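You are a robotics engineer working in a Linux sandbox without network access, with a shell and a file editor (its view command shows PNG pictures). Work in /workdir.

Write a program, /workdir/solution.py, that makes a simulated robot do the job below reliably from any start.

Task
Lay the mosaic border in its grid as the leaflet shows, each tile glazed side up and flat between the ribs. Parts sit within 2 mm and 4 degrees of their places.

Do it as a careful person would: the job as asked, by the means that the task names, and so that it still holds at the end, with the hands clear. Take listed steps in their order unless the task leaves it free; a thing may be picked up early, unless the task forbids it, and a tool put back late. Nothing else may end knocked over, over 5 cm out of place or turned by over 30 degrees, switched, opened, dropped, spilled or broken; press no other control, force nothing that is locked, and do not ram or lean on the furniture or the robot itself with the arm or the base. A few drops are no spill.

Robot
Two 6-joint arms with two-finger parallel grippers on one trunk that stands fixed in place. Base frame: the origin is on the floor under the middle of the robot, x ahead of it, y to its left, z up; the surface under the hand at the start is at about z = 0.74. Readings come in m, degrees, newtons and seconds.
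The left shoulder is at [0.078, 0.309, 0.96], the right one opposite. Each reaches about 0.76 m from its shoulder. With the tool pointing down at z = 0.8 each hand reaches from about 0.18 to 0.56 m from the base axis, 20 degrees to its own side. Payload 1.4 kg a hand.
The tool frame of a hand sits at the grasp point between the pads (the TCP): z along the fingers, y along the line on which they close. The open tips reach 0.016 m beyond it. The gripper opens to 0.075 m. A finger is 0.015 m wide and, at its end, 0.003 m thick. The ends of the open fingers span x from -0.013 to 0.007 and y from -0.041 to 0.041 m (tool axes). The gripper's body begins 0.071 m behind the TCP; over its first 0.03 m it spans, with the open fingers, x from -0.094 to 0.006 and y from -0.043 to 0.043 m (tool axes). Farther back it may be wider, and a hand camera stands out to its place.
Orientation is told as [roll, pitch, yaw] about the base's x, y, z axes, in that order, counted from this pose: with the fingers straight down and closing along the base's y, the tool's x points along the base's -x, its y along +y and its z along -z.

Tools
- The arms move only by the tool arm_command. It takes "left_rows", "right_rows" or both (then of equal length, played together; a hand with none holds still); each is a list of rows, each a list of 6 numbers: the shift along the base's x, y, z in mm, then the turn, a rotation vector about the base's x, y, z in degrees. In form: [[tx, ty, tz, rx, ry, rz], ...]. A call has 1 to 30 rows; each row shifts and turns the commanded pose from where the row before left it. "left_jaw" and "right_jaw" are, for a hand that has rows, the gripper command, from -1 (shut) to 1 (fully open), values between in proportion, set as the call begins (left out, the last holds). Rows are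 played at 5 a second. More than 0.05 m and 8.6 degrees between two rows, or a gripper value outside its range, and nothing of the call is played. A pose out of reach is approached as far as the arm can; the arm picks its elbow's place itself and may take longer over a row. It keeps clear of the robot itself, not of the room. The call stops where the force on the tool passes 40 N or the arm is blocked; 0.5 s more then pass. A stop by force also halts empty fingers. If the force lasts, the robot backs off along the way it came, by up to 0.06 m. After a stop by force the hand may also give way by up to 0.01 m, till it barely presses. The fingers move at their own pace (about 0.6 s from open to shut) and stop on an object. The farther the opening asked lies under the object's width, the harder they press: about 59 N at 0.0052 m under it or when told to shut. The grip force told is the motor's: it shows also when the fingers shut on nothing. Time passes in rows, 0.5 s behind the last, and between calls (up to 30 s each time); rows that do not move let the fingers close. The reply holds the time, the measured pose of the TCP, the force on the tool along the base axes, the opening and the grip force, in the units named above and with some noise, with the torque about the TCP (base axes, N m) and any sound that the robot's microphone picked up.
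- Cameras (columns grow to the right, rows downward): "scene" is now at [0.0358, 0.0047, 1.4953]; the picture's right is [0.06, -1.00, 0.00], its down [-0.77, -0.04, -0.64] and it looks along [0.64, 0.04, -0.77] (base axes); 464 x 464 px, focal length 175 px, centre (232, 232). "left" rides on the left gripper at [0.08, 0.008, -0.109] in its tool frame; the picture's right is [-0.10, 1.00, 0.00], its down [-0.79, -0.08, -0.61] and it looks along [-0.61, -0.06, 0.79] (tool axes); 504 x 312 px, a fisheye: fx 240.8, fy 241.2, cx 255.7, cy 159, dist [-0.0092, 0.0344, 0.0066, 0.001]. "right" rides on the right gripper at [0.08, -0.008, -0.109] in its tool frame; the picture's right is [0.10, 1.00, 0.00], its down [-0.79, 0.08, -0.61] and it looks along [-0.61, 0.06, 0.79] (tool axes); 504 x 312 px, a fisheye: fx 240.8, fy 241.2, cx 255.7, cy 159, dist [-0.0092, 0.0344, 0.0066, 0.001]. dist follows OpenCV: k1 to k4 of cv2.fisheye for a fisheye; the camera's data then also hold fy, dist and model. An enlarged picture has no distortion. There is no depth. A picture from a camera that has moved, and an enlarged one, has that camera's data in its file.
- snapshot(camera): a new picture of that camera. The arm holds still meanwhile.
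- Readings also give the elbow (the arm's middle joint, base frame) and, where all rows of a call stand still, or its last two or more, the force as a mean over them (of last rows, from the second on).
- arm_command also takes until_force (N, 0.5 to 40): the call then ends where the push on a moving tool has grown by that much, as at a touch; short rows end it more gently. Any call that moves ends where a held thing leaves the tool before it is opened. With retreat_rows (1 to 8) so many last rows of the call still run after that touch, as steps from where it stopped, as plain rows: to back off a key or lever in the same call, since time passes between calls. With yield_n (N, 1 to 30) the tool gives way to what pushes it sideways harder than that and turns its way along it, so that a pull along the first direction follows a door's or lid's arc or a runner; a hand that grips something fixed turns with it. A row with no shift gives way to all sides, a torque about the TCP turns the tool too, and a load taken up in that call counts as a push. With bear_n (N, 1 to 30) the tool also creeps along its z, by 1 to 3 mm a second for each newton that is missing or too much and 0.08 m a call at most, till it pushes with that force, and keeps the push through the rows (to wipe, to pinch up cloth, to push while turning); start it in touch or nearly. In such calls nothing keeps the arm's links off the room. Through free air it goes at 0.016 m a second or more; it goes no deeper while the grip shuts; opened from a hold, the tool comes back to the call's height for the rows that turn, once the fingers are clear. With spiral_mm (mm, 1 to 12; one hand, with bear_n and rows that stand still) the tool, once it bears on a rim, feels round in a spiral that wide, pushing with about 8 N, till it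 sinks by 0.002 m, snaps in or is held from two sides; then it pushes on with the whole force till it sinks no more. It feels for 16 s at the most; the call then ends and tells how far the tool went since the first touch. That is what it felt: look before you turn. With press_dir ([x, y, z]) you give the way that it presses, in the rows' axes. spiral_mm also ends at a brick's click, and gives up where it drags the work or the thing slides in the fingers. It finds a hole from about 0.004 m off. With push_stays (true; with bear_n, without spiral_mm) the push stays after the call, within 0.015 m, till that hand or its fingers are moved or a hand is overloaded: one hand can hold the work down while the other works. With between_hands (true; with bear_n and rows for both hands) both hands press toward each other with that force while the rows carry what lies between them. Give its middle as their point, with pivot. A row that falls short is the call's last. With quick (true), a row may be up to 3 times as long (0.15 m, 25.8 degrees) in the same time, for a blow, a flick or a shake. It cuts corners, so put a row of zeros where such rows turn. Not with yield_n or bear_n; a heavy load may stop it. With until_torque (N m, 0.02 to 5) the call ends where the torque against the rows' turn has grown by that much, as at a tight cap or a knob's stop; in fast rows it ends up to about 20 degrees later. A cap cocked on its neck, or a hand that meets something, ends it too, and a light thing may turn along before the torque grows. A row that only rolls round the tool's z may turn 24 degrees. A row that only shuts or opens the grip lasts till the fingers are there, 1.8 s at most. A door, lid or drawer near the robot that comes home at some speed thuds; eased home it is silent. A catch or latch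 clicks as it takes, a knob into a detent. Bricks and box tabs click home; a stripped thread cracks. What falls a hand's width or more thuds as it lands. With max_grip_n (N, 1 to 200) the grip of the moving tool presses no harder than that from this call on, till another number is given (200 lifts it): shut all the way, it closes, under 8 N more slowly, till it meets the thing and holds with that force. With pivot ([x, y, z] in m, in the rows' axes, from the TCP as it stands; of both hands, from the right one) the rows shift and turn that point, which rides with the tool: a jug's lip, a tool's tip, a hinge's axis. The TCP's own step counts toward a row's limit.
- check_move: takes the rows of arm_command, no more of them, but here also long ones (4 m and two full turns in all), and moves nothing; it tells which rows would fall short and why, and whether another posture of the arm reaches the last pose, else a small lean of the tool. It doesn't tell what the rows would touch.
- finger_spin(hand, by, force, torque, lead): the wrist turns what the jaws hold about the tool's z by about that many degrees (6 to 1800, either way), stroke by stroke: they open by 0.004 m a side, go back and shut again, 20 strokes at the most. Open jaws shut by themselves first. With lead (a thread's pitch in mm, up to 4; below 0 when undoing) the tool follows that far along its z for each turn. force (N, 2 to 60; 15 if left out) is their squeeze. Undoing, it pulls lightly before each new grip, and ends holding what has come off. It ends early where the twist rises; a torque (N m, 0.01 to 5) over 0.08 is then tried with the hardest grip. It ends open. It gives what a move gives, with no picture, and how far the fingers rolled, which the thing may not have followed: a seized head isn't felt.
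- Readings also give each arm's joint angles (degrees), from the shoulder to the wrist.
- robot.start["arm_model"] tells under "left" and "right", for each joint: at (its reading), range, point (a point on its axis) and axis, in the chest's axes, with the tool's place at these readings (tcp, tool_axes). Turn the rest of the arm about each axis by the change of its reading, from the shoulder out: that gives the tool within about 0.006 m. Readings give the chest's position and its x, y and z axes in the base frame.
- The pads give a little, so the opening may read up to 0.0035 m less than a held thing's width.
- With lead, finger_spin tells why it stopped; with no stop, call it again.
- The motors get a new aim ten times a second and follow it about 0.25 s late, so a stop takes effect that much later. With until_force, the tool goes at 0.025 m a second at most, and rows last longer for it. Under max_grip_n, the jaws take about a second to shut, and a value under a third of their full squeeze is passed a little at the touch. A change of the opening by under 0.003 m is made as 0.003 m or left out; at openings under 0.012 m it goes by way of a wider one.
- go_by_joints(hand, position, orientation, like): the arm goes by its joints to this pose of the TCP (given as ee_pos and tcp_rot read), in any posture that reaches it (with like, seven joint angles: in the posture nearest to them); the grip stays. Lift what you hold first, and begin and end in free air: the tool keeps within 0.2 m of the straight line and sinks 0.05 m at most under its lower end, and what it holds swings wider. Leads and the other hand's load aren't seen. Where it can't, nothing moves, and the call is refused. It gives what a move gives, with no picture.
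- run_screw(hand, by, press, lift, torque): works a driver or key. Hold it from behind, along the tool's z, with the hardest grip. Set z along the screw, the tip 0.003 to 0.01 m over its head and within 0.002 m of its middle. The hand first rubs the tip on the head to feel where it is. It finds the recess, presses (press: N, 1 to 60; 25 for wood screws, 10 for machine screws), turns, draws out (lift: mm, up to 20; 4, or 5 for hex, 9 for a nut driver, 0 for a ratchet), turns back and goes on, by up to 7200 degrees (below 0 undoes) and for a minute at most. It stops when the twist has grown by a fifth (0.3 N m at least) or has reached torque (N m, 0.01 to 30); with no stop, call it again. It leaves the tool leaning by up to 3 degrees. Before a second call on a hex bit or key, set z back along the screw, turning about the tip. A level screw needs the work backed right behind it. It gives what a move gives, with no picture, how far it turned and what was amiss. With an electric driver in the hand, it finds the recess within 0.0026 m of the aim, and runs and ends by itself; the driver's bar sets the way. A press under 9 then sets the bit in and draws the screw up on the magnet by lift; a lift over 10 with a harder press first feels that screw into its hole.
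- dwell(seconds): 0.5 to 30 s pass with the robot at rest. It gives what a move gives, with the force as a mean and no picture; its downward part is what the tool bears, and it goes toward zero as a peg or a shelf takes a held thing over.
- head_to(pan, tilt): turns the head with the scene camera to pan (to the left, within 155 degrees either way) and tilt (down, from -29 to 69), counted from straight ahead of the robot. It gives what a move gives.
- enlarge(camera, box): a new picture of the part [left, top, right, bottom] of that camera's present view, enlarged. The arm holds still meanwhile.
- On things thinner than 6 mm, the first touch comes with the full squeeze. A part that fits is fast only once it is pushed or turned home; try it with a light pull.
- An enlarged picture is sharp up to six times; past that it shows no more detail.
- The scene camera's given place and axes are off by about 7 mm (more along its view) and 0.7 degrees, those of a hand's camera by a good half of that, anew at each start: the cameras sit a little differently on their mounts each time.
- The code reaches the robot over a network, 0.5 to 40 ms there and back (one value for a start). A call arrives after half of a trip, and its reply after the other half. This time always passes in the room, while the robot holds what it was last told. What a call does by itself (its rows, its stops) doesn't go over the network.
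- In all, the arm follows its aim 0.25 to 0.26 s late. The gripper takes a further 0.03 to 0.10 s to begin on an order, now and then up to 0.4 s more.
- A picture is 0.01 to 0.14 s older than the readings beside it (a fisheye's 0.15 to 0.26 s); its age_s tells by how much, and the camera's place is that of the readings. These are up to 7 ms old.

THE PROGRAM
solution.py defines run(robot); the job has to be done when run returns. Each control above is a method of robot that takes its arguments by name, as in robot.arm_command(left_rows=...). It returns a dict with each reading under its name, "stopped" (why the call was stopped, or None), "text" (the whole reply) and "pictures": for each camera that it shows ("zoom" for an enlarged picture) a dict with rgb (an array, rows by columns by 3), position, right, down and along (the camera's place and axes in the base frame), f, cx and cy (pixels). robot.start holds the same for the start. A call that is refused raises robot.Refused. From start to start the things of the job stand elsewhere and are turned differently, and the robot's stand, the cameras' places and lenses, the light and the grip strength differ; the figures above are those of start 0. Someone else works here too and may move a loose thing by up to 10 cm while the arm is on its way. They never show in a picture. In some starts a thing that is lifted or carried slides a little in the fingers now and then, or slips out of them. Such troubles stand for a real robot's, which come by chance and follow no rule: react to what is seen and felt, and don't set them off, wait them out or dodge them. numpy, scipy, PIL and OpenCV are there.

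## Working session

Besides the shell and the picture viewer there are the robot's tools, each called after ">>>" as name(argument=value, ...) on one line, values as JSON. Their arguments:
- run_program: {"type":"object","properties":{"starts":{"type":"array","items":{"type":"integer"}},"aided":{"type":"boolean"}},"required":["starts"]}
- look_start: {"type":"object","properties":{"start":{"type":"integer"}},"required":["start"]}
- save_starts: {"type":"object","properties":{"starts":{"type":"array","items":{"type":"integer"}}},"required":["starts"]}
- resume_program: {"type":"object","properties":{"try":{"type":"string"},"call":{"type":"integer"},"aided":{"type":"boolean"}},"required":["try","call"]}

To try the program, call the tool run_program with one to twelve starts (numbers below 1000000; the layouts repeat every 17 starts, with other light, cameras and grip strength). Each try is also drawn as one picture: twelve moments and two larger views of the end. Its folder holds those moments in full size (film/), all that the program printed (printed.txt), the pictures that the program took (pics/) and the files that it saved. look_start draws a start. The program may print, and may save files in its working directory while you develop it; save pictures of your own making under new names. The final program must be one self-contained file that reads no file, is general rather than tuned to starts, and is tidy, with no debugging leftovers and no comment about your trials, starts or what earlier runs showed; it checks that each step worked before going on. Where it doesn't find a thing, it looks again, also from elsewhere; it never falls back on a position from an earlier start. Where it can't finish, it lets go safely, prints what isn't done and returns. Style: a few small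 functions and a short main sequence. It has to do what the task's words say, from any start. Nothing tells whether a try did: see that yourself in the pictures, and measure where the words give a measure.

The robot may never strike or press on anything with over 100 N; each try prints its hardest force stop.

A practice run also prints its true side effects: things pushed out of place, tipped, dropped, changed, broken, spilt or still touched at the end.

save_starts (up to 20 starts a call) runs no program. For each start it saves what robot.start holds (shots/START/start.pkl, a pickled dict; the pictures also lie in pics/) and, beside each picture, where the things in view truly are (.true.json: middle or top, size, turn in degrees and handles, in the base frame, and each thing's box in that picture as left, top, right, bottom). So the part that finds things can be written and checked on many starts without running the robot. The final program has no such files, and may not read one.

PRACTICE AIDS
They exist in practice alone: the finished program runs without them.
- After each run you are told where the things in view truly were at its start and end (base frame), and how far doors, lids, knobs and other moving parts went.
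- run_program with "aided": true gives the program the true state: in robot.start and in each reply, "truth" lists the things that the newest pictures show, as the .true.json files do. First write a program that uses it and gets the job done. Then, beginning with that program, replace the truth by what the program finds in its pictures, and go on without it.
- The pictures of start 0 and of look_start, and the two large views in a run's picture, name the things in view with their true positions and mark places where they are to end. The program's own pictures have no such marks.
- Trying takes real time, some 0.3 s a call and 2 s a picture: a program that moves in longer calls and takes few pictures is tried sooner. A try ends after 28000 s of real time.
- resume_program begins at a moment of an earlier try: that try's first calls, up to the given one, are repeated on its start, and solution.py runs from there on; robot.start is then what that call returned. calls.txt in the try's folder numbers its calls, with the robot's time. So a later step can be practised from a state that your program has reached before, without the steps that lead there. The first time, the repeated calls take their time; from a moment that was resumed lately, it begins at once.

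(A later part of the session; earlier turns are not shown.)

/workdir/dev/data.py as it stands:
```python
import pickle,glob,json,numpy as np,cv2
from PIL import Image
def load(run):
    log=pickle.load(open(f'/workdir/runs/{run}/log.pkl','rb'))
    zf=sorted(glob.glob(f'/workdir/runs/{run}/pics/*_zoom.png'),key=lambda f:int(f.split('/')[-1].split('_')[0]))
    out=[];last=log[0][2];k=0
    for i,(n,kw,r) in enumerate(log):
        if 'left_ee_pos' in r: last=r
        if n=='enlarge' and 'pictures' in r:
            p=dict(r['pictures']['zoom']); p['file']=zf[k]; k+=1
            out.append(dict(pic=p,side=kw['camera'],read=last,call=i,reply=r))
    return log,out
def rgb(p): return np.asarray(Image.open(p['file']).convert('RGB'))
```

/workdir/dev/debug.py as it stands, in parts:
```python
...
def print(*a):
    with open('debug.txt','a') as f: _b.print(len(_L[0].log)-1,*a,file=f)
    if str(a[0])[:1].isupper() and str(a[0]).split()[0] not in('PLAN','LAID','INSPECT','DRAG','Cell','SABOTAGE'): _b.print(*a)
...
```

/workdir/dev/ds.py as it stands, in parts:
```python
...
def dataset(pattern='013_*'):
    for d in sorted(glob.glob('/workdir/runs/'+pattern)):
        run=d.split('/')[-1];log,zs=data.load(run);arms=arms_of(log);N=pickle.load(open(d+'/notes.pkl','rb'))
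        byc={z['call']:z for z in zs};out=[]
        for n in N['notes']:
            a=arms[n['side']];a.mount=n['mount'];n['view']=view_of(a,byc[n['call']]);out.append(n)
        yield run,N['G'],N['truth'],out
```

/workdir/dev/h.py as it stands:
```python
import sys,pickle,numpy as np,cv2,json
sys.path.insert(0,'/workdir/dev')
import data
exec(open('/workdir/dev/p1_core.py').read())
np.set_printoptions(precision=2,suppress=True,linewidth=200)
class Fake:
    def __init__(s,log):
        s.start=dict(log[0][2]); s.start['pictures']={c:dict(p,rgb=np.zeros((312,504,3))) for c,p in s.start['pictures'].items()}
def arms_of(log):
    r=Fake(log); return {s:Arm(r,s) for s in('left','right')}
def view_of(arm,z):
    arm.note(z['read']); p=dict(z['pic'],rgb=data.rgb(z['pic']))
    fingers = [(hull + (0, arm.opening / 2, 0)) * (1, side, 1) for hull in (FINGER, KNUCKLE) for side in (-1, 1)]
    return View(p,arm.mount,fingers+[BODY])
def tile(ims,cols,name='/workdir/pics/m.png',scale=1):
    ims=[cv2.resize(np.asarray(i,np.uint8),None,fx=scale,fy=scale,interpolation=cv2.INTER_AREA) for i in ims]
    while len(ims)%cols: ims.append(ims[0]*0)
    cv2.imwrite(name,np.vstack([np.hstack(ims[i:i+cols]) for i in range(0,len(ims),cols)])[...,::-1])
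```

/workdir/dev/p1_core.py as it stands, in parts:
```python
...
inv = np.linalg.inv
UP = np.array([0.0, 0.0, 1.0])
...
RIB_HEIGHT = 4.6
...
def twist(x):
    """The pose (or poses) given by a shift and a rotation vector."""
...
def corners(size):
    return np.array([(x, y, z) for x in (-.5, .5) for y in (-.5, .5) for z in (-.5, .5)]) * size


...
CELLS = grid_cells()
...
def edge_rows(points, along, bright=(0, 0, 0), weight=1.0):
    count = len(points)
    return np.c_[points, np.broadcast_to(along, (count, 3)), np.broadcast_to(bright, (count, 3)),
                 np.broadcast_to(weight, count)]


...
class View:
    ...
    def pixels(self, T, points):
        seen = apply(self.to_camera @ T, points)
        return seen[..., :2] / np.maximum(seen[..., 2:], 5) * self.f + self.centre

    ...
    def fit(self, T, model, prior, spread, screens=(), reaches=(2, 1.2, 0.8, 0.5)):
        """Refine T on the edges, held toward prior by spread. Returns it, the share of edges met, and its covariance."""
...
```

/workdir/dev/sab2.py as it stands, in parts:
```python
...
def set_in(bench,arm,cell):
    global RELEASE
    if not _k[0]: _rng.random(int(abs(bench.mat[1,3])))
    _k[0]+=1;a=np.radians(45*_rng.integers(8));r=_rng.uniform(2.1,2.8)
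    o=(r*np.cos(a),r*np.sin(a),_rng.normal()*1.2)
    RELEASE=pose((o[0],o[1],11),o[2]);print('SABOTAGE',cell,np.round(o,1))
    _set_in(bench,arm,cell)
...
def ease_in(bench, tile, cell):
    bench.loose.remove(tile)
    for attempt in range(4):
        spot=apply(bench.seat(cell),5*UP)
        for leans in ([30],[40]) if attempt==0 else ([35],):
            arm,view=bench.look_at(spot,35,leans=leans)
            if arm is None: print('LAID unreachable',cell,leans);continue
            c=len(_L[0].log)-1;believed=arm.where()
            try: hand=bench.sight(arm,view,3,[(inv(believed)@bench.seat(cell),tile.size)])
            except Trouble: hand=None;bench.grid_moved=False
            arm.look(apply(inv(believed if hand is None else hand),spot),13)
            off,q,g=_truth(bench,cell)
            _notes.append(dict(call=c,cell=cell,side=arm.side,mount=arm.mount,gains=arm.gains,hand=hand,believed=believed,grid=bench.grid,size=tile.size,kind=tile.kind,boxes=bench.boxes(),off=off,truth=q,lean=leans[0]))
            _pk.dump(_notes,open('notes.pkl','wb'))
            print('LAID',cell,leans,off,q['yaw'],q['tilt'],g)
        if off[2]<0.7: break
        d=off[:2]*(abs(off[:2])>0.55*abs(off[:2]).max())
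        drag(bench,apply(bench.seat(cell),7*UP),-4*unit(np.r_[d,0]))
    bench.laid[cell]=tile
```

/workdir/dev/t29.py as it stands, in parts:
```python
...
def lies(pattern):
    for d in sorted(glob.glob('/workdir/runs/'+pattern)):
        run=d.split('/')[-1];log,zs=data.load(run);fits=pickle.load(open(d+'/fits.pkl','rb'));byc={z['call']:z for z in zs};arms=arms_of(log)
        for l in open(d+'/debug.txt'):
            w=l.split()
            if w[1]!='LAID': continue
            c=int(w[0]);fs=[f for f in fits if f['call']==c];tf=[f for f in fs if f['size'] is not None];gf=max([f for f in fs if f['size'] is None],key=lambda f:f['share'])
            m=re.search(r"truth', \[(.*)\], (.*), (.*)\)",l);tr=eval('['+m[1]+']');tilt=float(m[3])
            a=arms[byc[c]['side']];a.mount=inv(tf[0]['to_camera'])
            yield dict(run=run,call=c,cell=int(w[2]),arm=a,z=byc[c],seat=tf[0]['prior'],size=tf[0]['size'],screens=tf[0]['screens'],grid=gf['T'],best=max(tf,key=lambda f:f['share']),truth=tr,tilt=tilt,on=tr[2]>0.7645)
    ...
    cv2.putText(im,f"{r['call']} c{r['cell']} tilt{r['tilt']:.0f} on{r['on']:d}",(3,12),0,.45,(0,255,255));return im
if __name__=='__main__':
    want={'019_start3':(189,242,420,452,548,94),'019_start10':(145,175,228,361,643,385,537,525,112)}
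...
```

>>> run_program(starts=[2,9], aided=true)

```text
start 2: the program ran to its end; ended at 1270 s after 855 calls; force stops 0; side effects: none; picture: runs/020_start2/film.png
truly, at the start (base frame, m): mosaic grid middle [0.46, -0.02, 0.756], turned -90.0 degrees; square mosaic tile middle [0.505, -0.242, 0.754], turned -89.0 degrees; narrow mosaic tile middle [0.421, 0.284, 0.754], turned -92.0 degrees; square mosaic tile middle [0.589, -0.324, 0.754], turned -91.0 degrees; narrow mosaic tile middle [0.505, 0.202, 0.754], turned -86.0 degrees; square mosaic tile middle [0.587, -0.12, 0.754], turned -87.0 degrees; narrow mosaic tile middle [0.421, -0.324, 0.754], turned -87.0 degrees; square mosaic tile middle [0.524, -0.314, 0.754], turned 172.0 degrees; narrow mosaic tile middle [0.589, 0.202, 0.754], turned -90.0 degrees; square mosaic tile middle [0.505, 0.284, 0.754], turned -89.0 degrees; square mosaic tile middle [0.587, 0.08, 0.754], turned -94.0 degrees; narrow mosaic tile middle [0.404, -0.232, 0.754], turned 57.0 degrees; square mosaic tile middle [0.421, 0.202, 0.754], turned -92.0 degrees; narrow mosaic tile middle [0.577, -0.04, 0.754], turned 13.0 degrees; square mosaic tile middle [0.589, 0.284, 0.754], turned -93.0 degrees; square mosaic tile middle [0.589, -0.242, 0.754], turned -89.0 degrees
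truly, at the end (base frame, m): mosaic grid middle [0.461, -0.02, 0.756], turned -90.0 degrees; square mosaic tile middle [0.438, -0.02, 0.764], turned -90.0 degrees; narrow mosaic tile middle [0.489, 0.07, 0.764], turned -91.0 degrees; square mosaic tile middle [0.439, 0.108, 0.764], turned -90.0 degrees; narrow mosaic tile middle [0.489, -0.007, 0.764], turned -90.0 degrees; square mosaic tile middle [0.489, -0.045, 0.764], turned -90.0 degrees; narrow mosaic tile middle [0.49, -0.083, 0.764], turned -90.0 degrees; square mosaic tile middle [0.489, -0.122, 0.764], turned 180.0 degrees; narrow mosaic tile middle [0.489, -0.16, 0.764], turned -90.0 degrees; square mosaic tile middle [0.49, 0.032, 0.764], turned -90.0 degrees; square mosaic tile middle [0.439, 0.057, 0.764], turned -90.0 degrees; narrow mosaic tile middle [0.438, 0.019, 0.764], turned 90.0 degrees; square mosaic tile middle [0.489, 0.107, 0.764], turned -90.0 degrees; narrow mosaic tile middle [0.439, -0.058, 0.764], turned -90.0 degrees; square mosaic tile middle [0.439, -0.096, 0.764], turned -90.0 degrees; square mosaic tile middle [0.439, -0.147, 0.764], turned -90.0 degrees
LEAFLET True
TILES 15 Counter()
The border is laid.

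start 9: the program ran to its end; ended at 1109 s after 749 calls; force stops 0; side effects: none; picture: runs/020_start9/film.png
truly, at the start (base frame, m): mosaic grid middle [0.46, 0.08, 0.756], turned -90.0 degrees; square mosaic tile middle [0.505, -0.142, 0.754], turned -89.0 degrees; narrow mosaic tile middle [0.421, 0.384, 0.754], turned -92.0 degrees; square mosaic tile middle [0.589, -0.224, 0.754], turned -91.0 degrees; narrow mosaic tile middle [0.517, 0.312, 0.754], turned 86.0 degrees; square mosaic tile middle [0.587, -0.02, 0.754], turned -87.0 degrees; narrow mosaic tile middle [0.421, -0.224, 0.754], turned -87.0 degrees; square mosaic tile middle [0.505, -0.224, 0.754], turned -91.0 degrees; narrow mosaic tile middle [0.589, 0.302, 0.754], turned -90.0 degrees; square mosaic tile middle [0.505, 0.384, 0.754], turned -89.0 degrees; square mosaic tile middle [0.587, 0.18, 0.754], turned -94.0 degrees; narrow mosaic tile middle [0.421, -0.16, 0.754], turned -143.0 degrees; square mosaic tile middle [0.421, 0.302, 0.754], turned -92.0 degrees; narrow mosaic tile middle [0.587, 0.08, 0.754], turned -87.0 degrees; square mosaic tile middle [0.606, 0.393, 0.754], turned 155.0 degrees; square mosaic tile middle [0.605, -0.144, 0.754], turned -47.0 degrees
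truly, at the end (base frame, m): mosaic grid middle [0.461, 0.08, 0.756], turned -90.0 degrees; square mosaic tile middle [0.438, 0.081, 0.764], turned -90.0 degrees; narrow mosaic tile middle [0.489, 0.17, 0.764], turned -90.0 degrees; square mosaic tile middle [0.438, 0.207, 0.764], turned -90.0 degrees; narrow mosaic tile middle [0.489, 0.094, 0.764], turned 90.0 degrees; square mosaic tile middle [0.439, 0.004, 0.764], turned -90.0 degrees; narrow mosaic tile middle [0.49, 0.016, 0.764], turned -90.0 degrees; square mosaic tile middle [0.49, -0.021, 0.764], turned -90.0 degrees; narrow mosaic tile middle [0.489, -0.059, 0.764], turned -90.0 degrees; square mosaic tile middle [0.49, 0.131, 0.764], turned -90.0 degrees; square mosaic tile middle [0.439, 0.157, 0.764], turned -90.0 degrees; narrow mosaic tile middle [0.438, 0.119, 0.764], turned -90.0 degrees; square mosaic tile middle [0.489, 0.207, 0.764], turned -90.0 degrees; narrow mosaic tile middle [0.439, 0.042, 0.764], turned -90.0 degrees; square mosaic tile middle [0.49, 0.055, 0.764], turned 180.0 degrees; square mosaic tile middle [0.439, -0.047, 0.764], turned -90.0 degrees
LEAFLET True
TILES 15 Counter()
The border is laid.
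```

```bash
cd /workdir; for r in 020_start2 020_start9; do echo $r; grep -E "^[0-9]+ (SABO|LAID|INSPECT|DRAG|Cell)" runs/$r/debug.txt | grep -v "LAID [0-9]* \[30\]" | sed 's/SABOTAGE/S/;s/, /,/g' | cut -c1-170; done
```

```text
020_start2
61 S 0 [ 0.   2.7 -1.2]
85 LAID 0 [40] [-0.9  2.5  2. ] -89.0 6 [0.46,-0.02,0.756]
97 DRAG [ 0. -4. -0.] [-1.45 -6.32 -4.23] [[-0.7,-1.6,0.3],[-0.8,-2.1,0.1],[-1.0,-2.9,0.1],[-1.0,-6.8,-1.2]]
102 LAID 0 [35] [-0.9 -0.5  0. ] -90.0 0 [0.46,-0.02,0.756]
113 S 1 [ 1.5  1.5 -1.5]
137 LAID 1 [40] [-0.9  -0.25  0.  ] -91.0 0 [0.46,-0.02,0.756]
148 S 2 [-0.  -2.5 -0.4]
172 LAID 2 [40] [0.1 0.  0. ] -90.0 0 [0.46,-0.02,0.756]
183 S 3 [ 2.2  0.  -0.5]
203 LAID 3 [40] [1.1  0.25 2.  ] -90.0 6 [0.46,-0.02,0.756]
216 DRAG [-4. -0. -0.] [-5.81 -0.57 -3.17] [[-1.2,-1.8,0.3],[-1.9,-2.5,0.4],[-2.2,-2.7,0.5],[-2.5,-3.0,0.4],[-5.7,-3.0,-0.9]]
221 LAID 3 [35] [-0.9   0.25  0.  ] -90.0 0 [0.46,-0.02,0.756]
235 S 4 [0.  2.3 0.3]
255 LAID 4 [40] [-0.9  1.5  2. ] -89.0 6 [0.46,-0.02,0.756]
268 DRAG [ 2.06 -3.43 -0.  ] [ 2.27 -6.39 -4.63] [[0.4,-0.8,-0.2],[1.0,-1.9,0.0],[1.3,-2.2,0.1],[1.6,-3.0,0.1],[3.6,-6.2,-1.4]]
273 LAID 4 [35] [ 0.1 -0.5  0. ] -90.0 0 [0.46,-0.02,0.756]
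284 S 5 [-0.  -2.6  1.4]
306 LAID 5 [40] [ 0.1  -4.25  3.  ] -89.0 14 [0.46,-0.02,0.756]
315 DRAG [-0.  4. -0.] [-2.33  2.   -2.53] [[-0.4,2.2,0.1],[-0.8,4.1,-0.1]]
320 LAID 5 [35] [ 0.1  -0.25  0.  ] -90.0 0 [0.46,-0.02,0.756]
331 S 6 [1.6 1.6 0.3]
353 LAID 6 [40] [-0.9  0.   0. ] 180.0 0 [0.46,-0.02,0.756]
385 S 7 [-0.  -2.7  0. ]
409 LAID 7 [40] [ 0.1  -2.75  2.  ] -90.0 13 [0.46,-0.02,0.756]
420 DRAG [-0.  4. -0.] [-2.88  2.   -3.92] [[-0.8,2.6,-0.2],[-0.8,3.5,-0.3],[-1.2,4.3,-0.5]]
425 LAID 7 [35] [ 0.1  -0.75  2.  ] -90.0 12 [0.46,-0.02,0.756]
439 DRAG [-0.  4. -0.] [-3.42  3.69 -5.32] [[-0.7,1.6,-0.1],[-0.9,2.4,-0.3],[-0.9,3.0,-0.2],[-0.9,3.6,-0.1],[-1.1,4.0,-0.4],[-1.3,4.9,-0.5]]
444 LAID 7 [35] [0.1  0.25 0.  ] -90.0 0 [0.46,-0.02,0.756]
455 S 8 [ 0.   2.3 -0.3]
481 LAID 8 [40] [0.1 0.5 0. ] -90.0 0 [0.46,-0.02,0.756]
494 S 9 [-2.8  0.   1.2]
514 LAID 9 [40] [-2.9 -0.5  2. ] -89.0 6 [0.46,-0.02,0.756]
529 DRAG [ 4.  0. -0.] [ 1.65  4.95 -3.06] [[0.9,0.8,0.0],[1.1,1.1,0.0],[1.5,1.1,-0.3],[1.8,1.3,-0.4],[2.4,1.4,-0.3],[2.6,1.6,-0.4]]
534 LAID 9 [35] [ 0.1 -0.5  0. ] -90.0 0 [0.46,-0.02,0.756]
546 S 10 [-0.  -2.4 -1.3]
568 LAID 10 [40] [-0.9  -2.25  2.  ] 90.0 13 [0.46,-0.02,0.756]
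578 DRAG [ 0.  4. -0.] [-6.89  1.32 -3.47] [[-0.8,2.0,0.0],[-1.2,2.4,-0.1],[-1.4,4.1,-2.1]]
583 LAID 10 [35] [0.1  0.75 0.  ] 90.0 0 [0.46,-0.02,0.756]
594 S 11 [-0.  -2.4 -1. ]
616 LAID 11 [40] [-0.9 -2.   2. ] -91.0 6 [0.46,-0.02,0.756]
627 DRAG [ 0.  4. -0.] [-7.32  1.19 -3.52] [[-0.6,1.1,-0.5],[-1.1,1.8,-0.2],[-1.3,2.6,-0.4],[-1.0,5.2,-2.1]]
632 LAID 11 [35] [-0.9  1.   0. ] -90.0 0 [0.46,-0.02,0.756]
666 S 12 [0.  2.3 2.9]
688 LAID 12 [40] [-0.9   0.25  2.  ] -86.0 13 [0.46,-0.02,0.756]
701 DRAG [ 4. -0. -0.] [-5.21 -5.94 -3.47] [[0.3,-0.2,0.0],[0.5,-0.1,-0.1],[1.1,-0.5,0.0],[1.7,-0.7,-0.0],[2.0,-1.1,-0.1],[2.0,-1.1,-0.2]]
706 LAID 12 [35] [0.1  0.25 2.  ] -87.0 12 [0.46,-0.02,0.756]
719 DRAG [-0. -4. -0.] [-7.32 -7.79 -4.68] [[0.7,-1.1,0.1],[0.8,-1.9,0.0],[0.8,-2.4,0.0],[0.9,-2.7,0.1],[1.1,-3.1,0.2],[1.2,-3.6,0.1]]
724 LAID 12 [35] [ 0.1  -0.75  0.  ] -90.0 0 [0.46,-0.02,0.756]
738 S 13 [-2.6  0.   1. ]
766 LAID 13 [40] [-3.9 -0.5  2. ] -89.0 6 [0.461,-0.02,0.756]
778 DRAG [ 4.  0. -0.] [-0.38 -3.25 -3.91] [[0.4,-0.6,-0.1],[0.7,-1.0,-0.2],[1.2,-0.8,0.0],[1.5,-0.9,-0.4],[7.7,-1.1,-2.3]]
783 LAID 13 [35] [ 0.1 -0.5  0. ] -90.0 0 [0.461,-0.02,0.756]
795 S 14 [-1.6 -1.6 -0.1]
819 LAID 14 [40] [-2.9 -2.5  4. ] -91.0 0 [0.461,-0.02,0.756]
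828 DRAG [ 3.03  2.61 -0.  ] [-5.68 -0.19 -1.28] [[-0.2,1.1,-0.4],[-0.2,1.6,-0.4],[-0.2,1.9,-0.3],[4.1,4.4,-1.3]]
833 LAID 14 [35] [-0.9 -0.5  2. ] -92.0 5 [0.461,-0.02,0.756]
846 DRAG [ 3.5   1.94 -0.  ] [-9.25 -2.1  -4.85] [[-0.2,0.7,-0.2],[-0.3,1.2,-0.2],[0.0,1.2,-0.1],[0.3,1.4,0.2],[0.3,1.8,-0.1],[0.7,2.6,-0.1]]
851 LAID 14 [35] [0.1 0.5 0. ] -90.0 0 [0.461,-0.02,0.756]
020_start9
61 S 0 [-1.8 -1.8  1.2]
79 LAID 0 [40] [0.1 0.5 0. ] -90.0 0 [0.46,0.08,0.756]
90 S 1 [ 1.6 -1.6 -1.2]
108 LAID 1 [40] [-0.9   0.75  0.  ] -90.0 0 [0.46,0.08,0.756]
119 S 2 [-1.7  1.7 -1.3]
139 LAID 2 [40] [-1.9  0.   2. ] -92.0 6 [0.46,0.08,0.756]
151 DRAG [ 4. -0. -0.] [ 5.82  0.39 -4.66] [[0.5,0.6,-0.2],[0.8,0.8,-0.3],[1.2,0.8,0.1],[1.7,0.9,0.0],[6.0,0.5,-1.5]]
156 LAID 2 [35] [0.1 0.  0. ] -90.0 0 [0.46,0.08,0.756]
167 S 3 [-0.  -2.4  0.7]
183 LAID 3 [40] [-0.9  -1.75  2.  ] 90.0 13 [0.46,0.08,0.756]
195 DRAG [ 0.  4. -0.] [ 1.27  8.06 -4.89] [[0.5,1.5,-0.3],[0.8,2.5,-0.1],[0.9,3.2,-0.1],[0.9,3.8,-0.4],[0.8,7.7,-1.7]]
200 LAID 3 [35] [-0.9   0.25  0.  ] 90.0 0 [0.46,0.08,0.756]
211 S 4 [-1.7 -1.7 -0. ]
229 LAID 4 [40] [-2.9 -0.5  2. ] -178.0 6 [0.46,0.08,0.756]
240 DRAG [ 4.  0. -0.] [ 5.45  0.98 -4.63] [[0.4,0.7,0.0],[0.9,0.8,-0.0],[1.6,1.1,0.1],[5.6,0.5,-1.4]]
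245 LAID 4 [35] [ 0.1 -0.5  0. ] 180.0 0 [0.46,0.08,0.756]
251 Cell 6: a tile is not where it was
259 INSPECT ('narrow','yellow') [ 430.79 -212.74  752.71   -0.59   -0.6     0.37] [0.53,0.88,0.53,0.4] False ('truth',[0.449,-0.211,0.754],-87.0,0)
270 S 5 [ 0.   2.4 -0.1]
286 LAID 5 [40] [ 0.1  -0.25  0.  ] -90.0 0 [0.46,0.08,0.756]
297 S 6 [-2.7  0.  -1.5]
315 LAID 6 [40] [-3.9  0.   2. ] -91.0 6 [0.46,0.08,0.756]
326 DRAG [ 4. -0. -0.] [ 4.64 -0.21 -3.36] [[0.7,-0.5,-0.1],[2.0,-0.5,0.0],[4.6,0.1,-1.9]]
331 LAID 6 [35] [0.1 0.  0. ] -90.0 0 [0.46,0.08,0.756]
344 S 7 [ 2.  -2.  -0.2]
366 LAID 7 [40] [ 0.1  -1.75  2.  ] -89.0 13 [0.46,0.08,0.756]
378 DRAG [-0.  4. -0.] [ 0.32  5.72 -3.33] [[-0.5,1.9,0.2],[-1.1,2.4,0.0],[-1.1,5.1,-1.2]]
383 LAID 7 [35] [0.1  0.25 0.  ] -90.0 0 [0.46,0.08,0.756]
413 S 8 [-0.  -2.2 -0.6]
435 LAID 8 [40] [-0.9 -2.5  2. ] -92.0 6 [0.46,0.08,0.756]
449 DRAG [ 0.  4. -0.] [-1.27  6.46 -3.63] [[0.4,1.4,0.4],[0.1,2.2,0.2],[0.4,2.5,0.3],[0.1,3.0,0.3],[0.4,3.6,0.0],[0.1,4.5,0.0]]
454 LAID 8 [35] [-0.9  0.5  0. ] -90.0 0 [0.46,0.08,0.756]
465 S 9 [-0.  -2.2 -0.9]
485 LAID 9 [40] [-0.9 -1.5  2. ] -91.0 6 [0.46,0.08,0.756]
499 DRAG [ 2.06  3.43 -0.  ] [ 2.29  8.27 -5.12] [[0.4,1.2,0.0],[0.7,1.9,0.0],[0.8,2.3,-0.2],[1.2,2.8,0.2],[1.5,3.1,-0.0],[3.4,6.4,-1.4]]
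504 LAID 9 [35] [0.1 0.5 0. ] -90.0 0 [0.46,0.08,0.756]
535 S 10 [-0.  -2.2 -0.5]
557 LAID 10 [40] [ 0.1  -1.25  2.  ] -90.0 12 [0.46,0.08,0.756]
570 DRAG [-0.  4. -0.] [-0.76  7.07 -4.38] [[0.1,0.9,-0.4],[-0.1,1.7,-1.9],[0.0,2.2,-2.0],[0.0,3.0,-1.7],[-0.1,3.4,-1.7],[0.3,4.6,-1.8]]
575 LAID 10 [35] [0.1  0.75 0.  ] -90.0 0 [0.46,0.08,0.756]
587 S 11 [-0.  -2.3  2.3]
603 LAID 11 [40] [0.1 1.  0. ] -90.0 0 [0.46,0.08,0.756]
615 S 12 [-2.2  0.   2.1]
635 LAID 12 [40] [-2.9   0.25  2.  ] -89.0 6 [0.46,0.08,0.756]
647 DRAG [ 4. -0. -0.] [ 3.56  2.9  -4.55] [[0.8,0.8,0.2],[1.2,0.9,0.2],[1.4,0.9,0.2],[2.2,0.8,0.1],[6.5,0.3,-1.7]]
652 LAID 12 [35] [0.1  0.25 0.  ] -90.0 0 [0.461,0.08,0.756]
683 S 13 [-2.3  0.  -1.1]
699 LAID 13 [40] [-2.9  0.5  2. ] -89.0 6 [0.461,0.08,0.756]
710 DRAG [ 4. -0. -0.] [ 1.99  2.19 -3.95] [[0.8,0.8,-0.3],[1.3,1.0,-0.0],[1.8,1.6,-0.1],[5.7,0.1,-1.6]]
715 LAID 13 [35] [0.1 0.5 0. ] -90.0 0 [0.461,0.08,0.756]
727 S 14 [ 0.   2.1 -0.7]
745 LAID 14 [40] [0.1 0.5 0. ] -90.0 0 [0.461,0.08,0.756]
```

```bash
cd /workdir/dev; cat > t30.py <<'E'
from h import *
import glob
def checks(pattern='020_*'):
    for d in sorted(glob.glob('/workdir/runs/'+pattern)):
        run=d.split('/')[-1];log,zs=data.load(run);byc={z['call']:z for z in zs};arms=arms_of(log)
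        for n in pickle.load(open(d+'/notes.pkl','rb')):
            a=arms[n['side']];a.mount=n['mount'];n['run']=run
            def mk(c,a=a,n=n):
                v=view_of(a,byc[c]);v.rgb=(v.rgb*n['gains']).astype(np.float32);v.tone=np.sqrt(cv2.GaussianBlur(v.rgb,(0,0),.8)+8);return v
            n['wide'],n['zoom']=mk(n['call']),mk(n['call']+1);n['on']=n['off'][2]>.7
            H=n['believed'] if n['hand'] is None else n['hand'];n['H']=H;n['seat']=inv(H)@n['grid']@CELLS[n['cell']][1]
            yield n
def draw(n,v,P,text=''):
    im=(255*(np.clip(v.rgb,0,255)/255)**.7).astype(np.uint8).copy()
    q=v.pixels(P,corners(n['size'])[[1,3,7,5]]).round().astype(int)
    for p in q: cv2.circle(im,tuple(p.tolist()),2,(0,255,255),-1)
    cv2.putText(im,f"{n['call']} c{n['cell']} l{n['lean']} {n['off'].round().astype(int)} t{n['truth']['tilt']} {'nohand' if n['hand'] is None else ''} {text}",(3,110),0,.7,(0,255,255),2);return im[90:400]
if __name__=='__main__':
    N=[n for n in checks('020_start2') if n['lean']==40]
    print(N[0]['zoom'].rgb.shape,N[0]['zoom'].f)
    tile([draw(n,n['zoom'],n['seat']) for n in N],4,scale=.85)
E
python3 t30.py
```

```text
(504, 504, 3) 1024.6
```

View /workdir/pics/m.png

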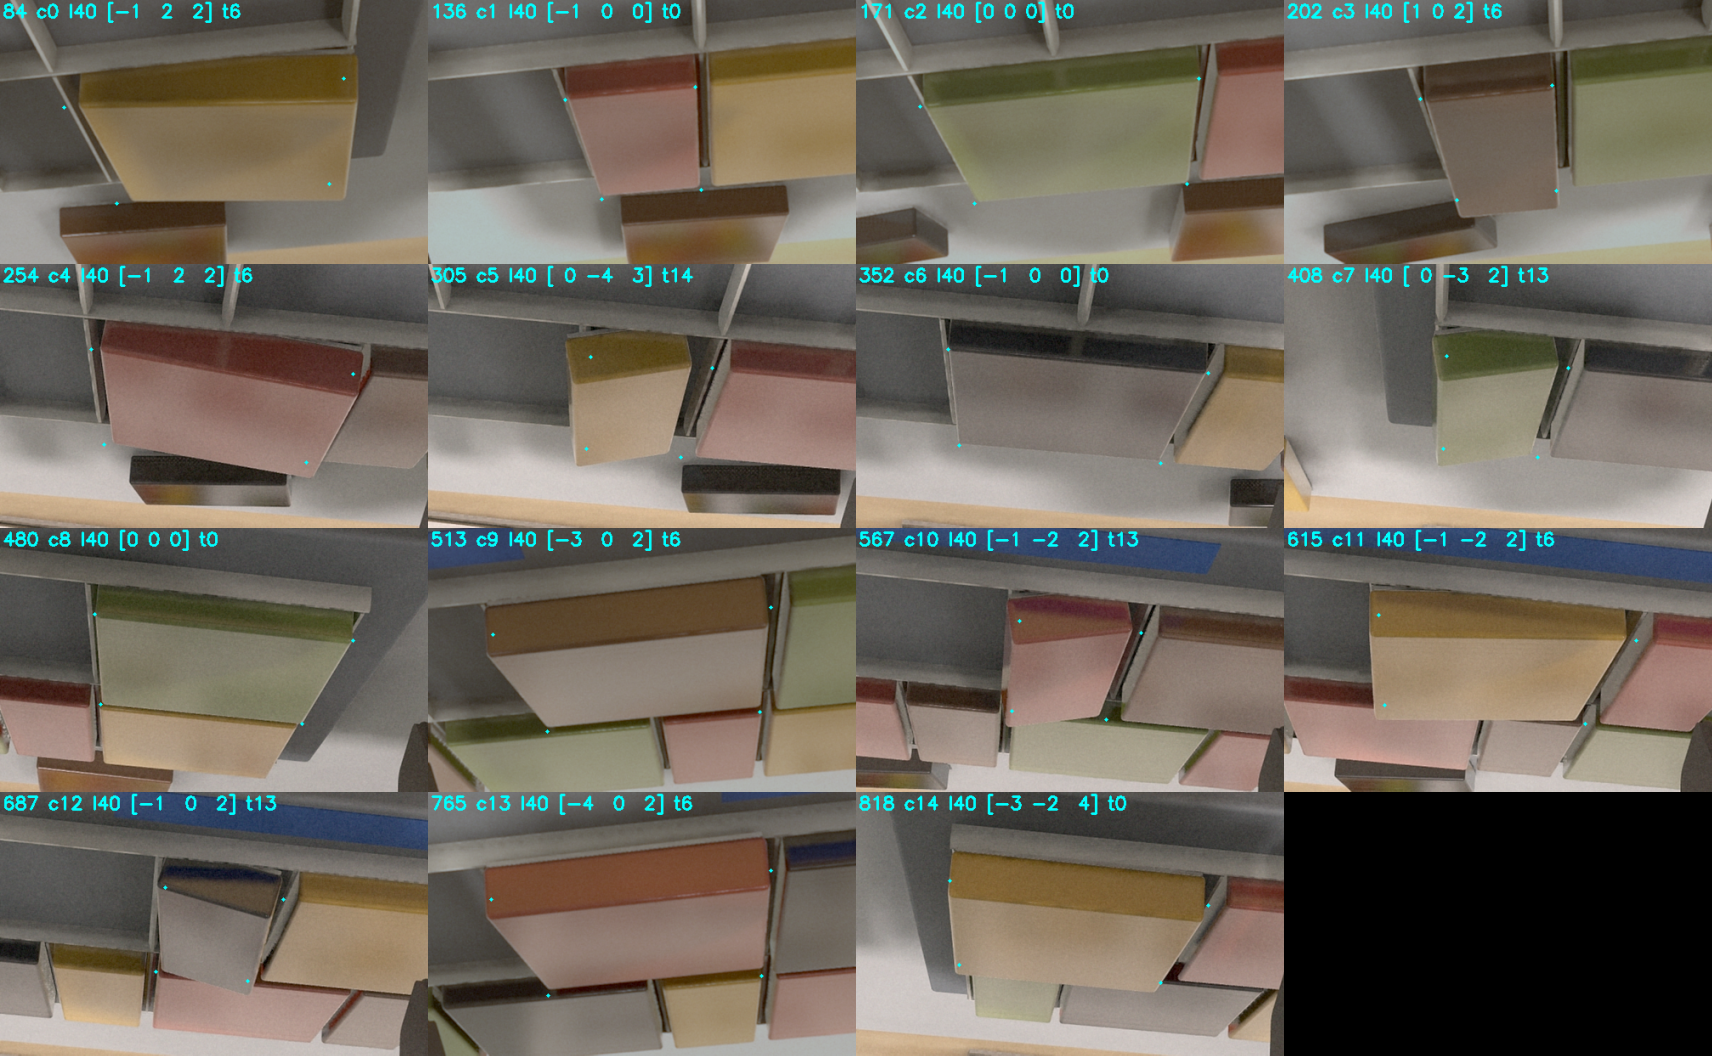

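```bash
cd /workdir/dev; cat > t31.py <<'E'
from t30 import *
cv2.setNumThreads(1)
from itertools import product
def top_edges(size,eye):
    rows=[]
    for k,side in product((0,1),(-1,1)):
        out,along=side*np.eye(3)[k],np.eye(3)[1-k]
        run=np.linspace(-1,1,16)[:,None]*(size[1-k]/2-2.5)*along
        front=(eye-out*size/2)@out>20
        rows.append(edge_rows((out+UP)*(size/2-0.3)+run,along,UP*front,2 if front else 1 if k==0 else 0.4))
    return np.concatenate(rows)
def rests(size):
    pitch,roll=np.degrees(RIB_HEIGHT/size[:2])
    for x,y in product((0,-1,1),repeat=2):
        yield (x,y),twist((2.2*x,2.2*y,RIB_HEIGHT/2*(abs(x)+abs(y)),roll*y*(not x),-pitch*x*(not y),0))
def judge(n,v,spread=(1,1,.3,.7,.7,1.5)):
    model=lambda e:top_edges(n['size'],e);res=[]
    for side,R in rests(n['size']):
        P=n['seat']@R
        T,share,_=v.fit(P,model,P,spread if any(side) else (.5,.5,.3,.3,.3,.5),reaches=(1.5,1,.7,.5))
        res.append((share,side,T))
    return res
if __name__=='__main__':
  for n in checks():
    out=f"{n['run'][-6:]} {n['call']:4d} c{n['cell']:<2d} l{n['lean']} {str(n['off'].round().astype(int)):12s} t{n['truth']['tilt']:<2d} {'ON ' if n['on'] else 'in '}{'NOHAND' if n['hand'] is None else ''}"
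    for v in ('wide','zoom'):
        r=judge(n,n[v]);b=max(r[1:],key=lambda x:x[0])
        out+=f" | seat {r[0][0]:.2f} best {b[0]:.2f} {str(b[1]):8s} {'BAD' if (b[0]>r[0][0])!=n['on'] else '   '}"
    print(out)
E
python3 t31.py > /tmp/j.txt; for l in 30 35 40; do grep " l$l " /tmp/j.txt | sort -k1,1 -s | awk '{print}' | (grep ' in ' ; true) | cut -c1-140; done; echo;  for l in 30 35 40; do grep " l$l " /tmp/j.txt | grep ' ON ' | cut -c1-140; done
```

```text
start2  132 c1  l30 [-1  0  0]   t0  in  | seat 0.53 best 0.19 (1, 0)       | seat 0.92 best 0.53 (-1, 0)     
start2  167 c2  l30 [0 0 0]      t0  in  | seat 0.79 best 0.24 (0, 1)       | seat 0.88 best 0.65 (1, 0)      
start2  348 c6  l30 [-1  0  0]   t0  in  | seat 0.86 best 0.38 (-1, 0)      | seat 0.88 best 0.65 (1, 0)      
start2  476 c8  l30 [0 0 0]      t0  in  | seat 0.84 best 0.31 (0, -1)      | seat 0.71 best 0.55 (1, 0)      
start9   74 c0  l30 [0 0 0]      t0  in  | seat 0.75 best 0.12 (0, -1)      | seat 0.86 best 0.57 (1, 0)      
start9  103 c1  l30 [-1  1  0]   t0  in  | seat 0.60 best 0.35 (1, 0)       | seat 0.80 best 0.37 (-1, 0)     
start9  281 c5  l30 [0 0 0]      t0  in  | seat 0.81 best 0.31 (0, -1)      | seat 0.83 best 0.61 (1, 0)      
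start9  598 c11 l30 [0 1 0]      t0  in  | seat 0.76 best 0.29 (0, -1)      | seat 0.66 best 0.57 (1, 0)      
start9  740 c14 l30 [0 0 0]      t0  in  | seat 0.73 best 0.49 (-1, 1)      | seat 0.66 best 0.72 (-1, -1) BAD
start2  101 c0  l35 [-1  0  0]   t0  in  | seat 0.72 best 0.38 (-1, 0)      | seat 0.81 best 0.58 (1, 0)      
start2  220 c3  l35 [-1  0  0]   t0  in  | seat 0.70 best 0.56 (-1, 0)      | seat 0.86 best 0.52 (-1, 0)     
start2  272 c4  l35 [0 0 0]      t0  in  | seat 0.52 best 0.42 (1, 0)       | seat 0.91 best 0.44 (1, 0)      
start2  319 c5  l35 [0 0 0]      t0  in  | seat 0.62 best 0.23 (0, -1)      | seat 0.79 best 0.63 (1, 0)      
start2  443 c7  l35 [0 0 0]      t0  in  | seat 0.83 best 0.49 (-1, 0)      | seat 0.90 best 0.67 (1, 0)      
start2  533 c9  l35 [0 0 0]      t0  in  | seat 0.74 best 0.21 (0, 1)       | seat 0.59 best 0.64 (1, 0)   BAD
start2  582 c10 l35 [0 1 0]      t0  in  | seat 0.60 best 0.28 (0, -1)      | seat 0.85 best 0.63 (1, 0)      
start2  631 c11 l35 [-1  1  0]   t0  in  | seat 0.68 best 0.44 (-1, 0)      | seat 0.89 best 0.68 (1, 0)      
start2  723 c12 l35 [ 0 -1  0]   t0  in  | seat 0.69 best 0.52 (-1, 0)      | seat 0.85 best 0.69 (1, 0)      
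start2  782 c13 l35 [0 0 0]      t0  in  | seat 0.70 best 0.40 (-1, 0)      | seat 0.90 best 0.63 (1, 0)      
start2  850 c14 l35 [0 0 0]      t0  in  | seat 0.44 best 0.58 (1, 0)   BAD | seat 0.90 best 0.62 (1, 0)      
start9  155 c2  l35 [0 0 0]      t0  in  | seat 0.66 best 0.18 (0, 1)       | seat 0.79 best 0.32 (1, 0)      
start9  199 c3  l35 [-1  0  0]   t0  in  | seat 0.45 best 0.49 (1, 0)   BAD | seat 0.75 best 0.60 (1, 0)      
start9  244 c4  l35 [0 0 0]      t0  in  | seat 0.70 best 0.18 (0, 1)       | seat 0.70 best 0.60 (1, 0)      
start9  330 c6  l35 [0 0 0]      t0  in  | seat 0.57 best 0.21 (0, -1)      | seat 0.78 best 0.68 (1, 0)      
start9  382 c7  l35 [0 0 0]      t0  in  | seat 0.60 best 0.29 (0, -1)      | seat 0.73 best 0.50 (1, 0)      
start9  453 c8  l35 [-1  0  0]   t0  in  | seat 0.75 best 0.34 (-1, 0)      | seat 0.80 best 0.58 (1, 0)      
start9  503 c9  l35 [0 0 0]      t0  in  | seat 0.47 best 0.43 (-1, 0)      | seat 0.89 best 0.62 (1, 0)      
start9  574 c10 l35 [0 1 0]      t0  in  | seat 0.60 best 0.39 (-1, 0)      | seat 0.82 best 0.65 (1, 0)      
start9  651 c12 l35 [0 0 0]      t0  in  | seat 0.64 best 0.56 (1, 0)       | seat 0.84 best 0.69 (1, 0)      
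start9  714 c13 l35 [0 0 0]      t0  in  | seat 0.65 best 0.20 (0, 1)       | seat 0.83 best 0.58 (1, 0)      
start2  136 c1  l40 [-1  0  0]   t0  in  | seat 0.34 best 0.21 (-1, 1)      | seat 0.84 best 0.78 (1, 0)      
start2  171 c2  l40 [0 0 0]      t0  in  | seat 0.48 best 0.24 (-1, 0)      | seat 0.70 best 0.58 (1, 0)      
start2  352 c6  l40 [-1  0  0]   t0  in  | seat 0.63 best 0.50 (1, 0)       | seat 0.91 best 0.65 (1, 0)      
start2  480 c8  l40 [0 0 0]      t0  in  | seat 0.82 best 0.61 (1, 0)       | seat 0.93 best 0.63 (1, 0)      
start9   78 c0  l40 [0 0 0]      t0  in  | seat 0.55 best 0.24 (1, 0)       | seat 0.97 best 0.66 (1, 0)      
start9  107 c1  l40 [-1  1  0]   t0  in  | seat 0.74 best 0.47 (1, 1)       | seat 0.83 best 0.81 (1, 0)      
start9  285 c5  l40 [0 0 0]      t0  in  | seat 0.85 best 0.23 (0, -1)      | seat 0.77 best 0.58 (1, 0)      
start9  602 c11 l40 [0 1 0]      t0  in  | seat 0.63 best 0.47 (1, 0)       | seat 0.91 best 0.62 (1, 0)      
start9  744 c14 l40 [0 0 0]      t0  in  | seat 0.71 best 0.18 (0, -1)      | seat 0.90 best 0.66 (1, 0)      

start2   80 c0  l30 [-1  2  2]   t6  ON  | seat 0.23 best 0.75 (0, 1)       | seat 0.18 best 0.81 (0, 1)      
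start2  198 c3  l30 [1 0 2]      t6  ON  | seat 0.69 best 0.79 (1, 0)       | seat 0.61 best 0.91 (1, 0)      
start2  250 c4  l30 [-1  2  2]   t6  ON  | seat 0.24 best 0.88 (0, 1)       | seat 0.18 best 0.88 (0, 1)      
start2  301 c5  l30 [ 0 -4  3]   t14 ON  | seat 0.20 best 0.56 (0, -1)      | seat 0.23 best 0.30 (0, -1)     
start2  404 c7  l30 [ 0 -3  2]   t13 ON  | seat 0.16 best 0.69 (0, -1)      | seat 0.18 best 0.72 (0, -1)     
start2  509 c9  l30 [-3  0  2]   t6  ON  | seat 0.41 best 0.71 (-1, 0)      | seat 0.42 best 0.87 (-1, 0)     
start2  563 c10 l30 [-1 -2  2]   t13 ON  | seat 0.20 best 0.72 (0, -1)      | seat 0.17 best 0.80 (0, -1)     
start2  611 c11 l30 [-1 -2  2]   t6  ON  | seat 0.17 best 0.74 (0, -1)      | seat 0.16 best 0.55 (0, -1)     
start2  683 c12 l30 [-1  0  2]   t13 ON  | seat 0.28 best 0.67 (0, 1)       | seat 0.31 best 0.69 (0, 1)      
start2  761 c13 l30 [-4  0  2]   t6  ON  | seat 0.09 best 0.66 (1, 0)       | seat 0.22 best 0.85 (-1, 0)     
start2  814 c14 l30 [-3 -2  4]   t0  ON  | seat 0.22 best 0.95 (-1, -1)     | seat 0.19 best 0.99 (-1, -1)    
start9  134 c2  l30 [-2  0  2]   t6  ON  | seat 0.11 best 0.71 (-1, 0)      | seat 0.20 best 0.70 (-1, 0)     
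start9  178 c3  l30 [-1 -2  2]   t13 ON  | seat 0.21 best 0.78 (0, -1)      | seat 0.16 best 0.83 (0, -1)     
start9  224 c4  l30 [-3  0  2]   t6  ON  | seat 0.10 best 0.83 (-1, 0)      | seat 0.11 best 0.73 (-1, 0)     
start9  310 c6  l30 [-4  0  2]   t6  ON  | seat 0.07 best 0.61 (1, 0)       | seat 0.32 best 0.86 (-1, 0)     
start9  361 c7  l30 [ 0 -2  2]   t13 ON  | seat 0.22 best 0.67 (0, -1)      | seat 0.05 best 0.80 (0, -1)     
start9  430 c8  l30 [-1 -2  2]   t6  ON  | seat 0.21 best 0.77 (0, -1)      | seat 0.14 best 0.76 (0, -1)     
start9  480 c9  l30 [-1 -2  2]   t6  ON  | seat 0.17 best 0.79 (0, -1)      | seat 0.09 best 0.44 (0, -1)     
start9  552 c10 l30 [ 0 -1  2]   t12 ON  | seat 0.32 best 0.71 (0, -1)      | seat 0.17 best 0.77 (0, -1)     
start9  630 c12 l30 [-3  0  2]   t6  ON  | seat 0.26 best 0.51 (-1, -1)     | seat 0.35 best 0.91 (-1, 0)     
start9  694 c13 l30 [-3  0  2]   t6  ON  | seat 0.27 best 0.69 (-1, 0)      | seat 0.27 best 0.85 (-1, 1)     
start2  424 c7  l35 [ 0 -1  2]   t12 ON  | seat 0.33 best 0.44 (0, -1)      | seat 0.26 best 0.80 (0, -1)     
start2  705 c12 l35 [0 0 2]      t12 ON  | seat 0.15 best 0.50 (0, 1)       | seat 0.20 best 0.80 (0, 1)      
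start2  832 c14 l35 [-1  0  2]   t5  ON  | seat 0.29 best 0.60 (0, -1)      | seat 0.29 best 0.80 (0, -1)     
start2   84 c0  l40 [-1  2  2]   t6  ON  | seat 0.23 best 0.54 (0, 1)       | seat 0.23 best 0.77 (0, 1)      
start2  202 c3  l40 [1 0 2]      t6  ON  | seat 0.51 best 0.66 (1, 0)       | seat 0.54 best 0.84 (1, 0)      
start2  254 c4  l40 [-1  2  2]   t6  ON  | seat 0.23 best 0.79 (0, 1)       | seat 0.19 best 0.93 (0, 1)      
start2  305 c5  l40 [ 0 -4  3]   t14 ON  | seat 0.22 best 0.48 (0, -1)      | seat 0.26 best 0.79 (0, -1)     
start2  408 c7  l40 [ 0 -3  2]   t13 ON  | seat 0.10 best 0.75 (0, -1)      | seat 0.26 best 0.78 (0, -1)     
start2  513 c9  l40 [-3  0  2]   t6  ON  | seat 0.44 best 0.87 (-1, 0)      | seat 0.35 best 0.97 (-1, 0)     
start2  567 c10 l40 [-1 -2  2]   t13 ON  | seat 0.10 best 0.61 (0, -1)      | seat 0.22 best 0.81 (0, -1)     
start2  615 c11 l40 [-1 -2  2]   t6  ON  | seat 0.18 best 0.86 (0, -1)      | seat 0.21 best 0.81 (0, -1)     
start2  687 c12 l40 [-1  0  2]   t13 ON  | seat 0.26 best 0.73 (0, 1)       | seat 0.17 best 0.77 (0, 1)      
start2  765 c13 l40 [-4  0  2]   t6  ON  | seat 0.11 best 0.87 (-1, 0)      | seat 0.40 best 0.99 (-1, 0)     
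start2  818 c14 l40 [-3 -2  4]   t0  ON  | seat 0.06 best 0.53 (-1, 1)      | seat 0.14 best 0.83 (-1, -1)    
start9  138 c2  l40 [-2  0  2]   t6  ON  | seat 0.15 best 0.64 (-1, 0)      | seat 0.03 best 0.94 (-1, 0)     
start9  182 c3  l40 [-1 -2  2]   t13 ON  | seat 0.15 best 0.71 (0, -1)      | seat 0.18 best 0.82 (0, -1)     
start9  228 c4  l40 [-3  0  2]   t6  ON  | seat 0.21 best 0.73 (-1, 0)      | seat 0.26 best 0.95 (-1, 0)     
start9  314 c6  l40 [-4  0  2]   t6  ON  | seat 0.08 best 0.69 (-1, 0)      | seat 0.20 best 0.85 (-1, 0)     
start9  365 c7  l40 [ 0 -2  2]   t13 ON  | seat 0.07 best 0.51 (0, -1)      | seat 0.14 best 0.83 (0, -1)     
start9  434 c8  l40 [-1 -2  2]   t6  ON  | seat 0.12 best 0.69 (0, -1)      | seat 0.17 best 0.84 (0, -1)     
start9  484 c9  l40 [-1 -2  2]   t6  ON  | seat 0.08 best 0.66 (0, -1)      | seat 0.12 best 0.88 (0, -1)     
start9  556 c10 l40 [ 0 -1  2]   t12 ON  | seat 0.16 best 0.85 (0, -1)      | seat 0.23 best 0.84 (0, -1)     
start9  634 c12 l40 [-3  0  2]   t6  ON  | seat 0.10 best 0.83 (-1, 0)      | seat 0.30 best 0.88 (-1, 0)     
start9  698 c13 l40 [-3  0  2]   t6  ON  | seat 0.25 best 0.95 (-1, 0)      | seat 0.23 best 1.00 (-1, 0)     
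```

```bash
cd /workdir/dev; grep -h -B1 "LAID [0-9]* \[[34][05]\]" ../runs/020_*/debug.txt | grep grid | awk '{print $NF}' | sort -n | head -8 | tr '\n' ' '; echo; cat > t32.py <<'E'
from t31 import *
N=[n for n in checks() if n['lean']>=30]
def mk(inset,wfar,wside):
    def top_edges(size,eye):
        rows=[]
        for k,side in product((0,1),(-1,1)):
            out,along=side*np.eye(3)[k],np.eye(3)[1-k]
            run=np.linspace(-1,1,16)[:,None]*(size[1-k]/2-2.5)*along
            front=(eye-out*size/2)@out>20
            rows.append(edge_rows((out+UP)*(size/2-(inset if front else .3))+run,along,UP*front,1 if front else wfar if k==0 else wside))
        return np.concatenate(rows)
    return top_edges
import t31
for inset,wfar,wside,tight,reaches in [(.3,1,.2,(.5,.5,.3,.3,.3,.5),(1.5,1,.7,.5)),(.3,1,.2,(.7,.7,.5,.7,.7,.7),(1.5,1,.7,.5)),(.3,1,.2,(.7,.7,.5,.7,.7,.7),(1.2,.8,.5)),(.3,1,.2,(1,1,.5,1,1,1),(1.2,.8,.5)),(0,1,.2,(1,1,.5,1,1,1),(1.2,.8,.5)),(.3,1,.4,(1,1,.5,1,1,1),(1.6,1.2,.8,.5))]:
    te=mk(inset,wfar,wside);R=[]
    for n in N:
        res=[(n['zoom'].fit(n['seat']@P,lambda e:te(n['size'],e),n['seat']@P,tight,reaches=reaches)[1],s) for s,P in rests(n['size'])]
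        b=max(res[1:]);R.append((n['on'],n['lean'],res[0][0],b[0],np.dot(b[1],n['off'][:2]),n['call']))
    R=np.array(R,float);print(inset,wfar,wside,tight,reaches)
    for name,m in(('l30',R[:,1]==30),('l35+',R[:,1]>30)):
        i,o=R[m&(R[:,0]==0)],R[m&(R[:,0]==1)]
        print('  ',name,'in: seat',np.sort(i[:,2])[:3],'diff',np.sort(i[:,3]-i[:,2])[-3:],'| on: seat',np.sort(o[:,2])[-3:],'best',np.sort(o[:,3])[:3],'diff',np.sort(o[:,3]-o[:,2])[:3],'wrong dir',(o[:,4]<=0).sum())
E
python3 t32.py
```

```text
0.55 0.58 0.58 0.58 0.61 0.61 0.61 0.62 
0.3 1 0.2 (0.5, 0.5, 0.3, 0.3, 0.3, 0.5) (1.5, 1, 0.7, 0.5)
   l30 in: seat [0.71 0.72 0.78] diff [-0.28 -0.26 -0.2 ] | on: seat [0.46 0.48 0.48] best [0.37 0.43 0.54] diff [0.14 0.17 0.31] wrong dir 0
   l35+ in: seat [0.55 0.6  0.65] diff [-0.09 -0.08 -0.07] | on: seat [0.43 0.51 0.52] best [0.39 0.44 0.52] diff [0.14 0.2  0.21] wrong dir 0
0.3 1 0.2 (0.7, 0.7, 0.5, 0.7, 0.7, 0.7) (1.5, 1, 0.7, 0.5)
   l30 in: seat [0.68 0.76 0.78] diff [-0.24 -0.17 -0.04] | on: seat [0.5  0.54 0.57] best [0.43 0.61 0.64] diff [0.24 0.26 0.3 ] wrong dir 0
   l35+ in: seat [0.54 0.66 0.7 ] diff [-0.17 -0.03 -0.01] | on: seat [0.5  0.51 0.54] best [0.62 0.73 0.77] diff [0.27 0.34 0.36] wrong dir 0
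0.3 1 0.2 (0.7, 0.7, 0.5, 0.7, 0.7, 0.7) (1.2, 0.8, 0.5)
   l30 in: seat [0.7  0.74 0.77] diff [-0.27 -0.16 -0.11] | on: seat [0.47 0.49 0.56] best [0.37 0.63 0.64] diff [0.13 0.31 0.38] wrong dir 0
   l35+ in: seat [0.56 0.67 0.73] diff [-0.14 -0.14 -0.05] | on: seat [0.48 0.5  0.53] best [0.42 0.61 0.73] diff [0.28 0.32 0.35] wrong dir 0
0.3 1 0.2 (1, 1, 0.5, 1, 1, 1) (1.2, 0.8, 0.5)
   l30 in: seat [0.71 0.8  0.82] diff [-0.2  -0.19 -0.09] | on: seat [0.48 0.51 0.53] best [0.49 0.51 0.73] diff [0.25 0.35 0.36] wrong dir 0
   l35+ in: seat [0.54 0.61 0.66] diff [-0.1  -0.06 -0.01] | on: seat [0.5  0.56 0.58] best [0.67 0.71 0.71] diff [0.3  0.36 0.4 ] wrong dir 0
0 1 0.2 (1, 1, 0.5, 1, 1, 1) (1.2, 0.8, 0.5)
   l30 in: seat [0.71 0.8  0.84] diff [-0.24 -0.23 -0.07] | on: seat [0.48 0.48 0.54] best [0.45 0.65 0.72] diff [0.22 0.32 0.39] wrong dir 0
   l35+ in: seat [0.58 0.62 0.67] diff [-0.14 -0.13 -0.08] | on: seat [0.5  0.51 0.58] best [0.69 0.72 0.72] diff [0.3  0.33 0.34] wrong dir 0
0.3 1 0.4 (1, 1, 0.5, 1, 1, 1) (1.6, 1.2, 0.8, 0.5)
   l30 in: seat [0.76 0.76 0.78] diff [-0.22 -0.22 -0.09] | on: seat [0.48 0.49 0.58] best [0.51 0.54 0.63] diff [0.24 0.27 0.27] wrong dir 0
   l35+ in: seat [0.62 0.68 0.71] diff [-0.11 -0.07 -0.04] | on: seat [0.5  0.52 0.53] best [0.69 0.71 0.72] diff [0.23 0.32 0.35] wrong dir 0
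```

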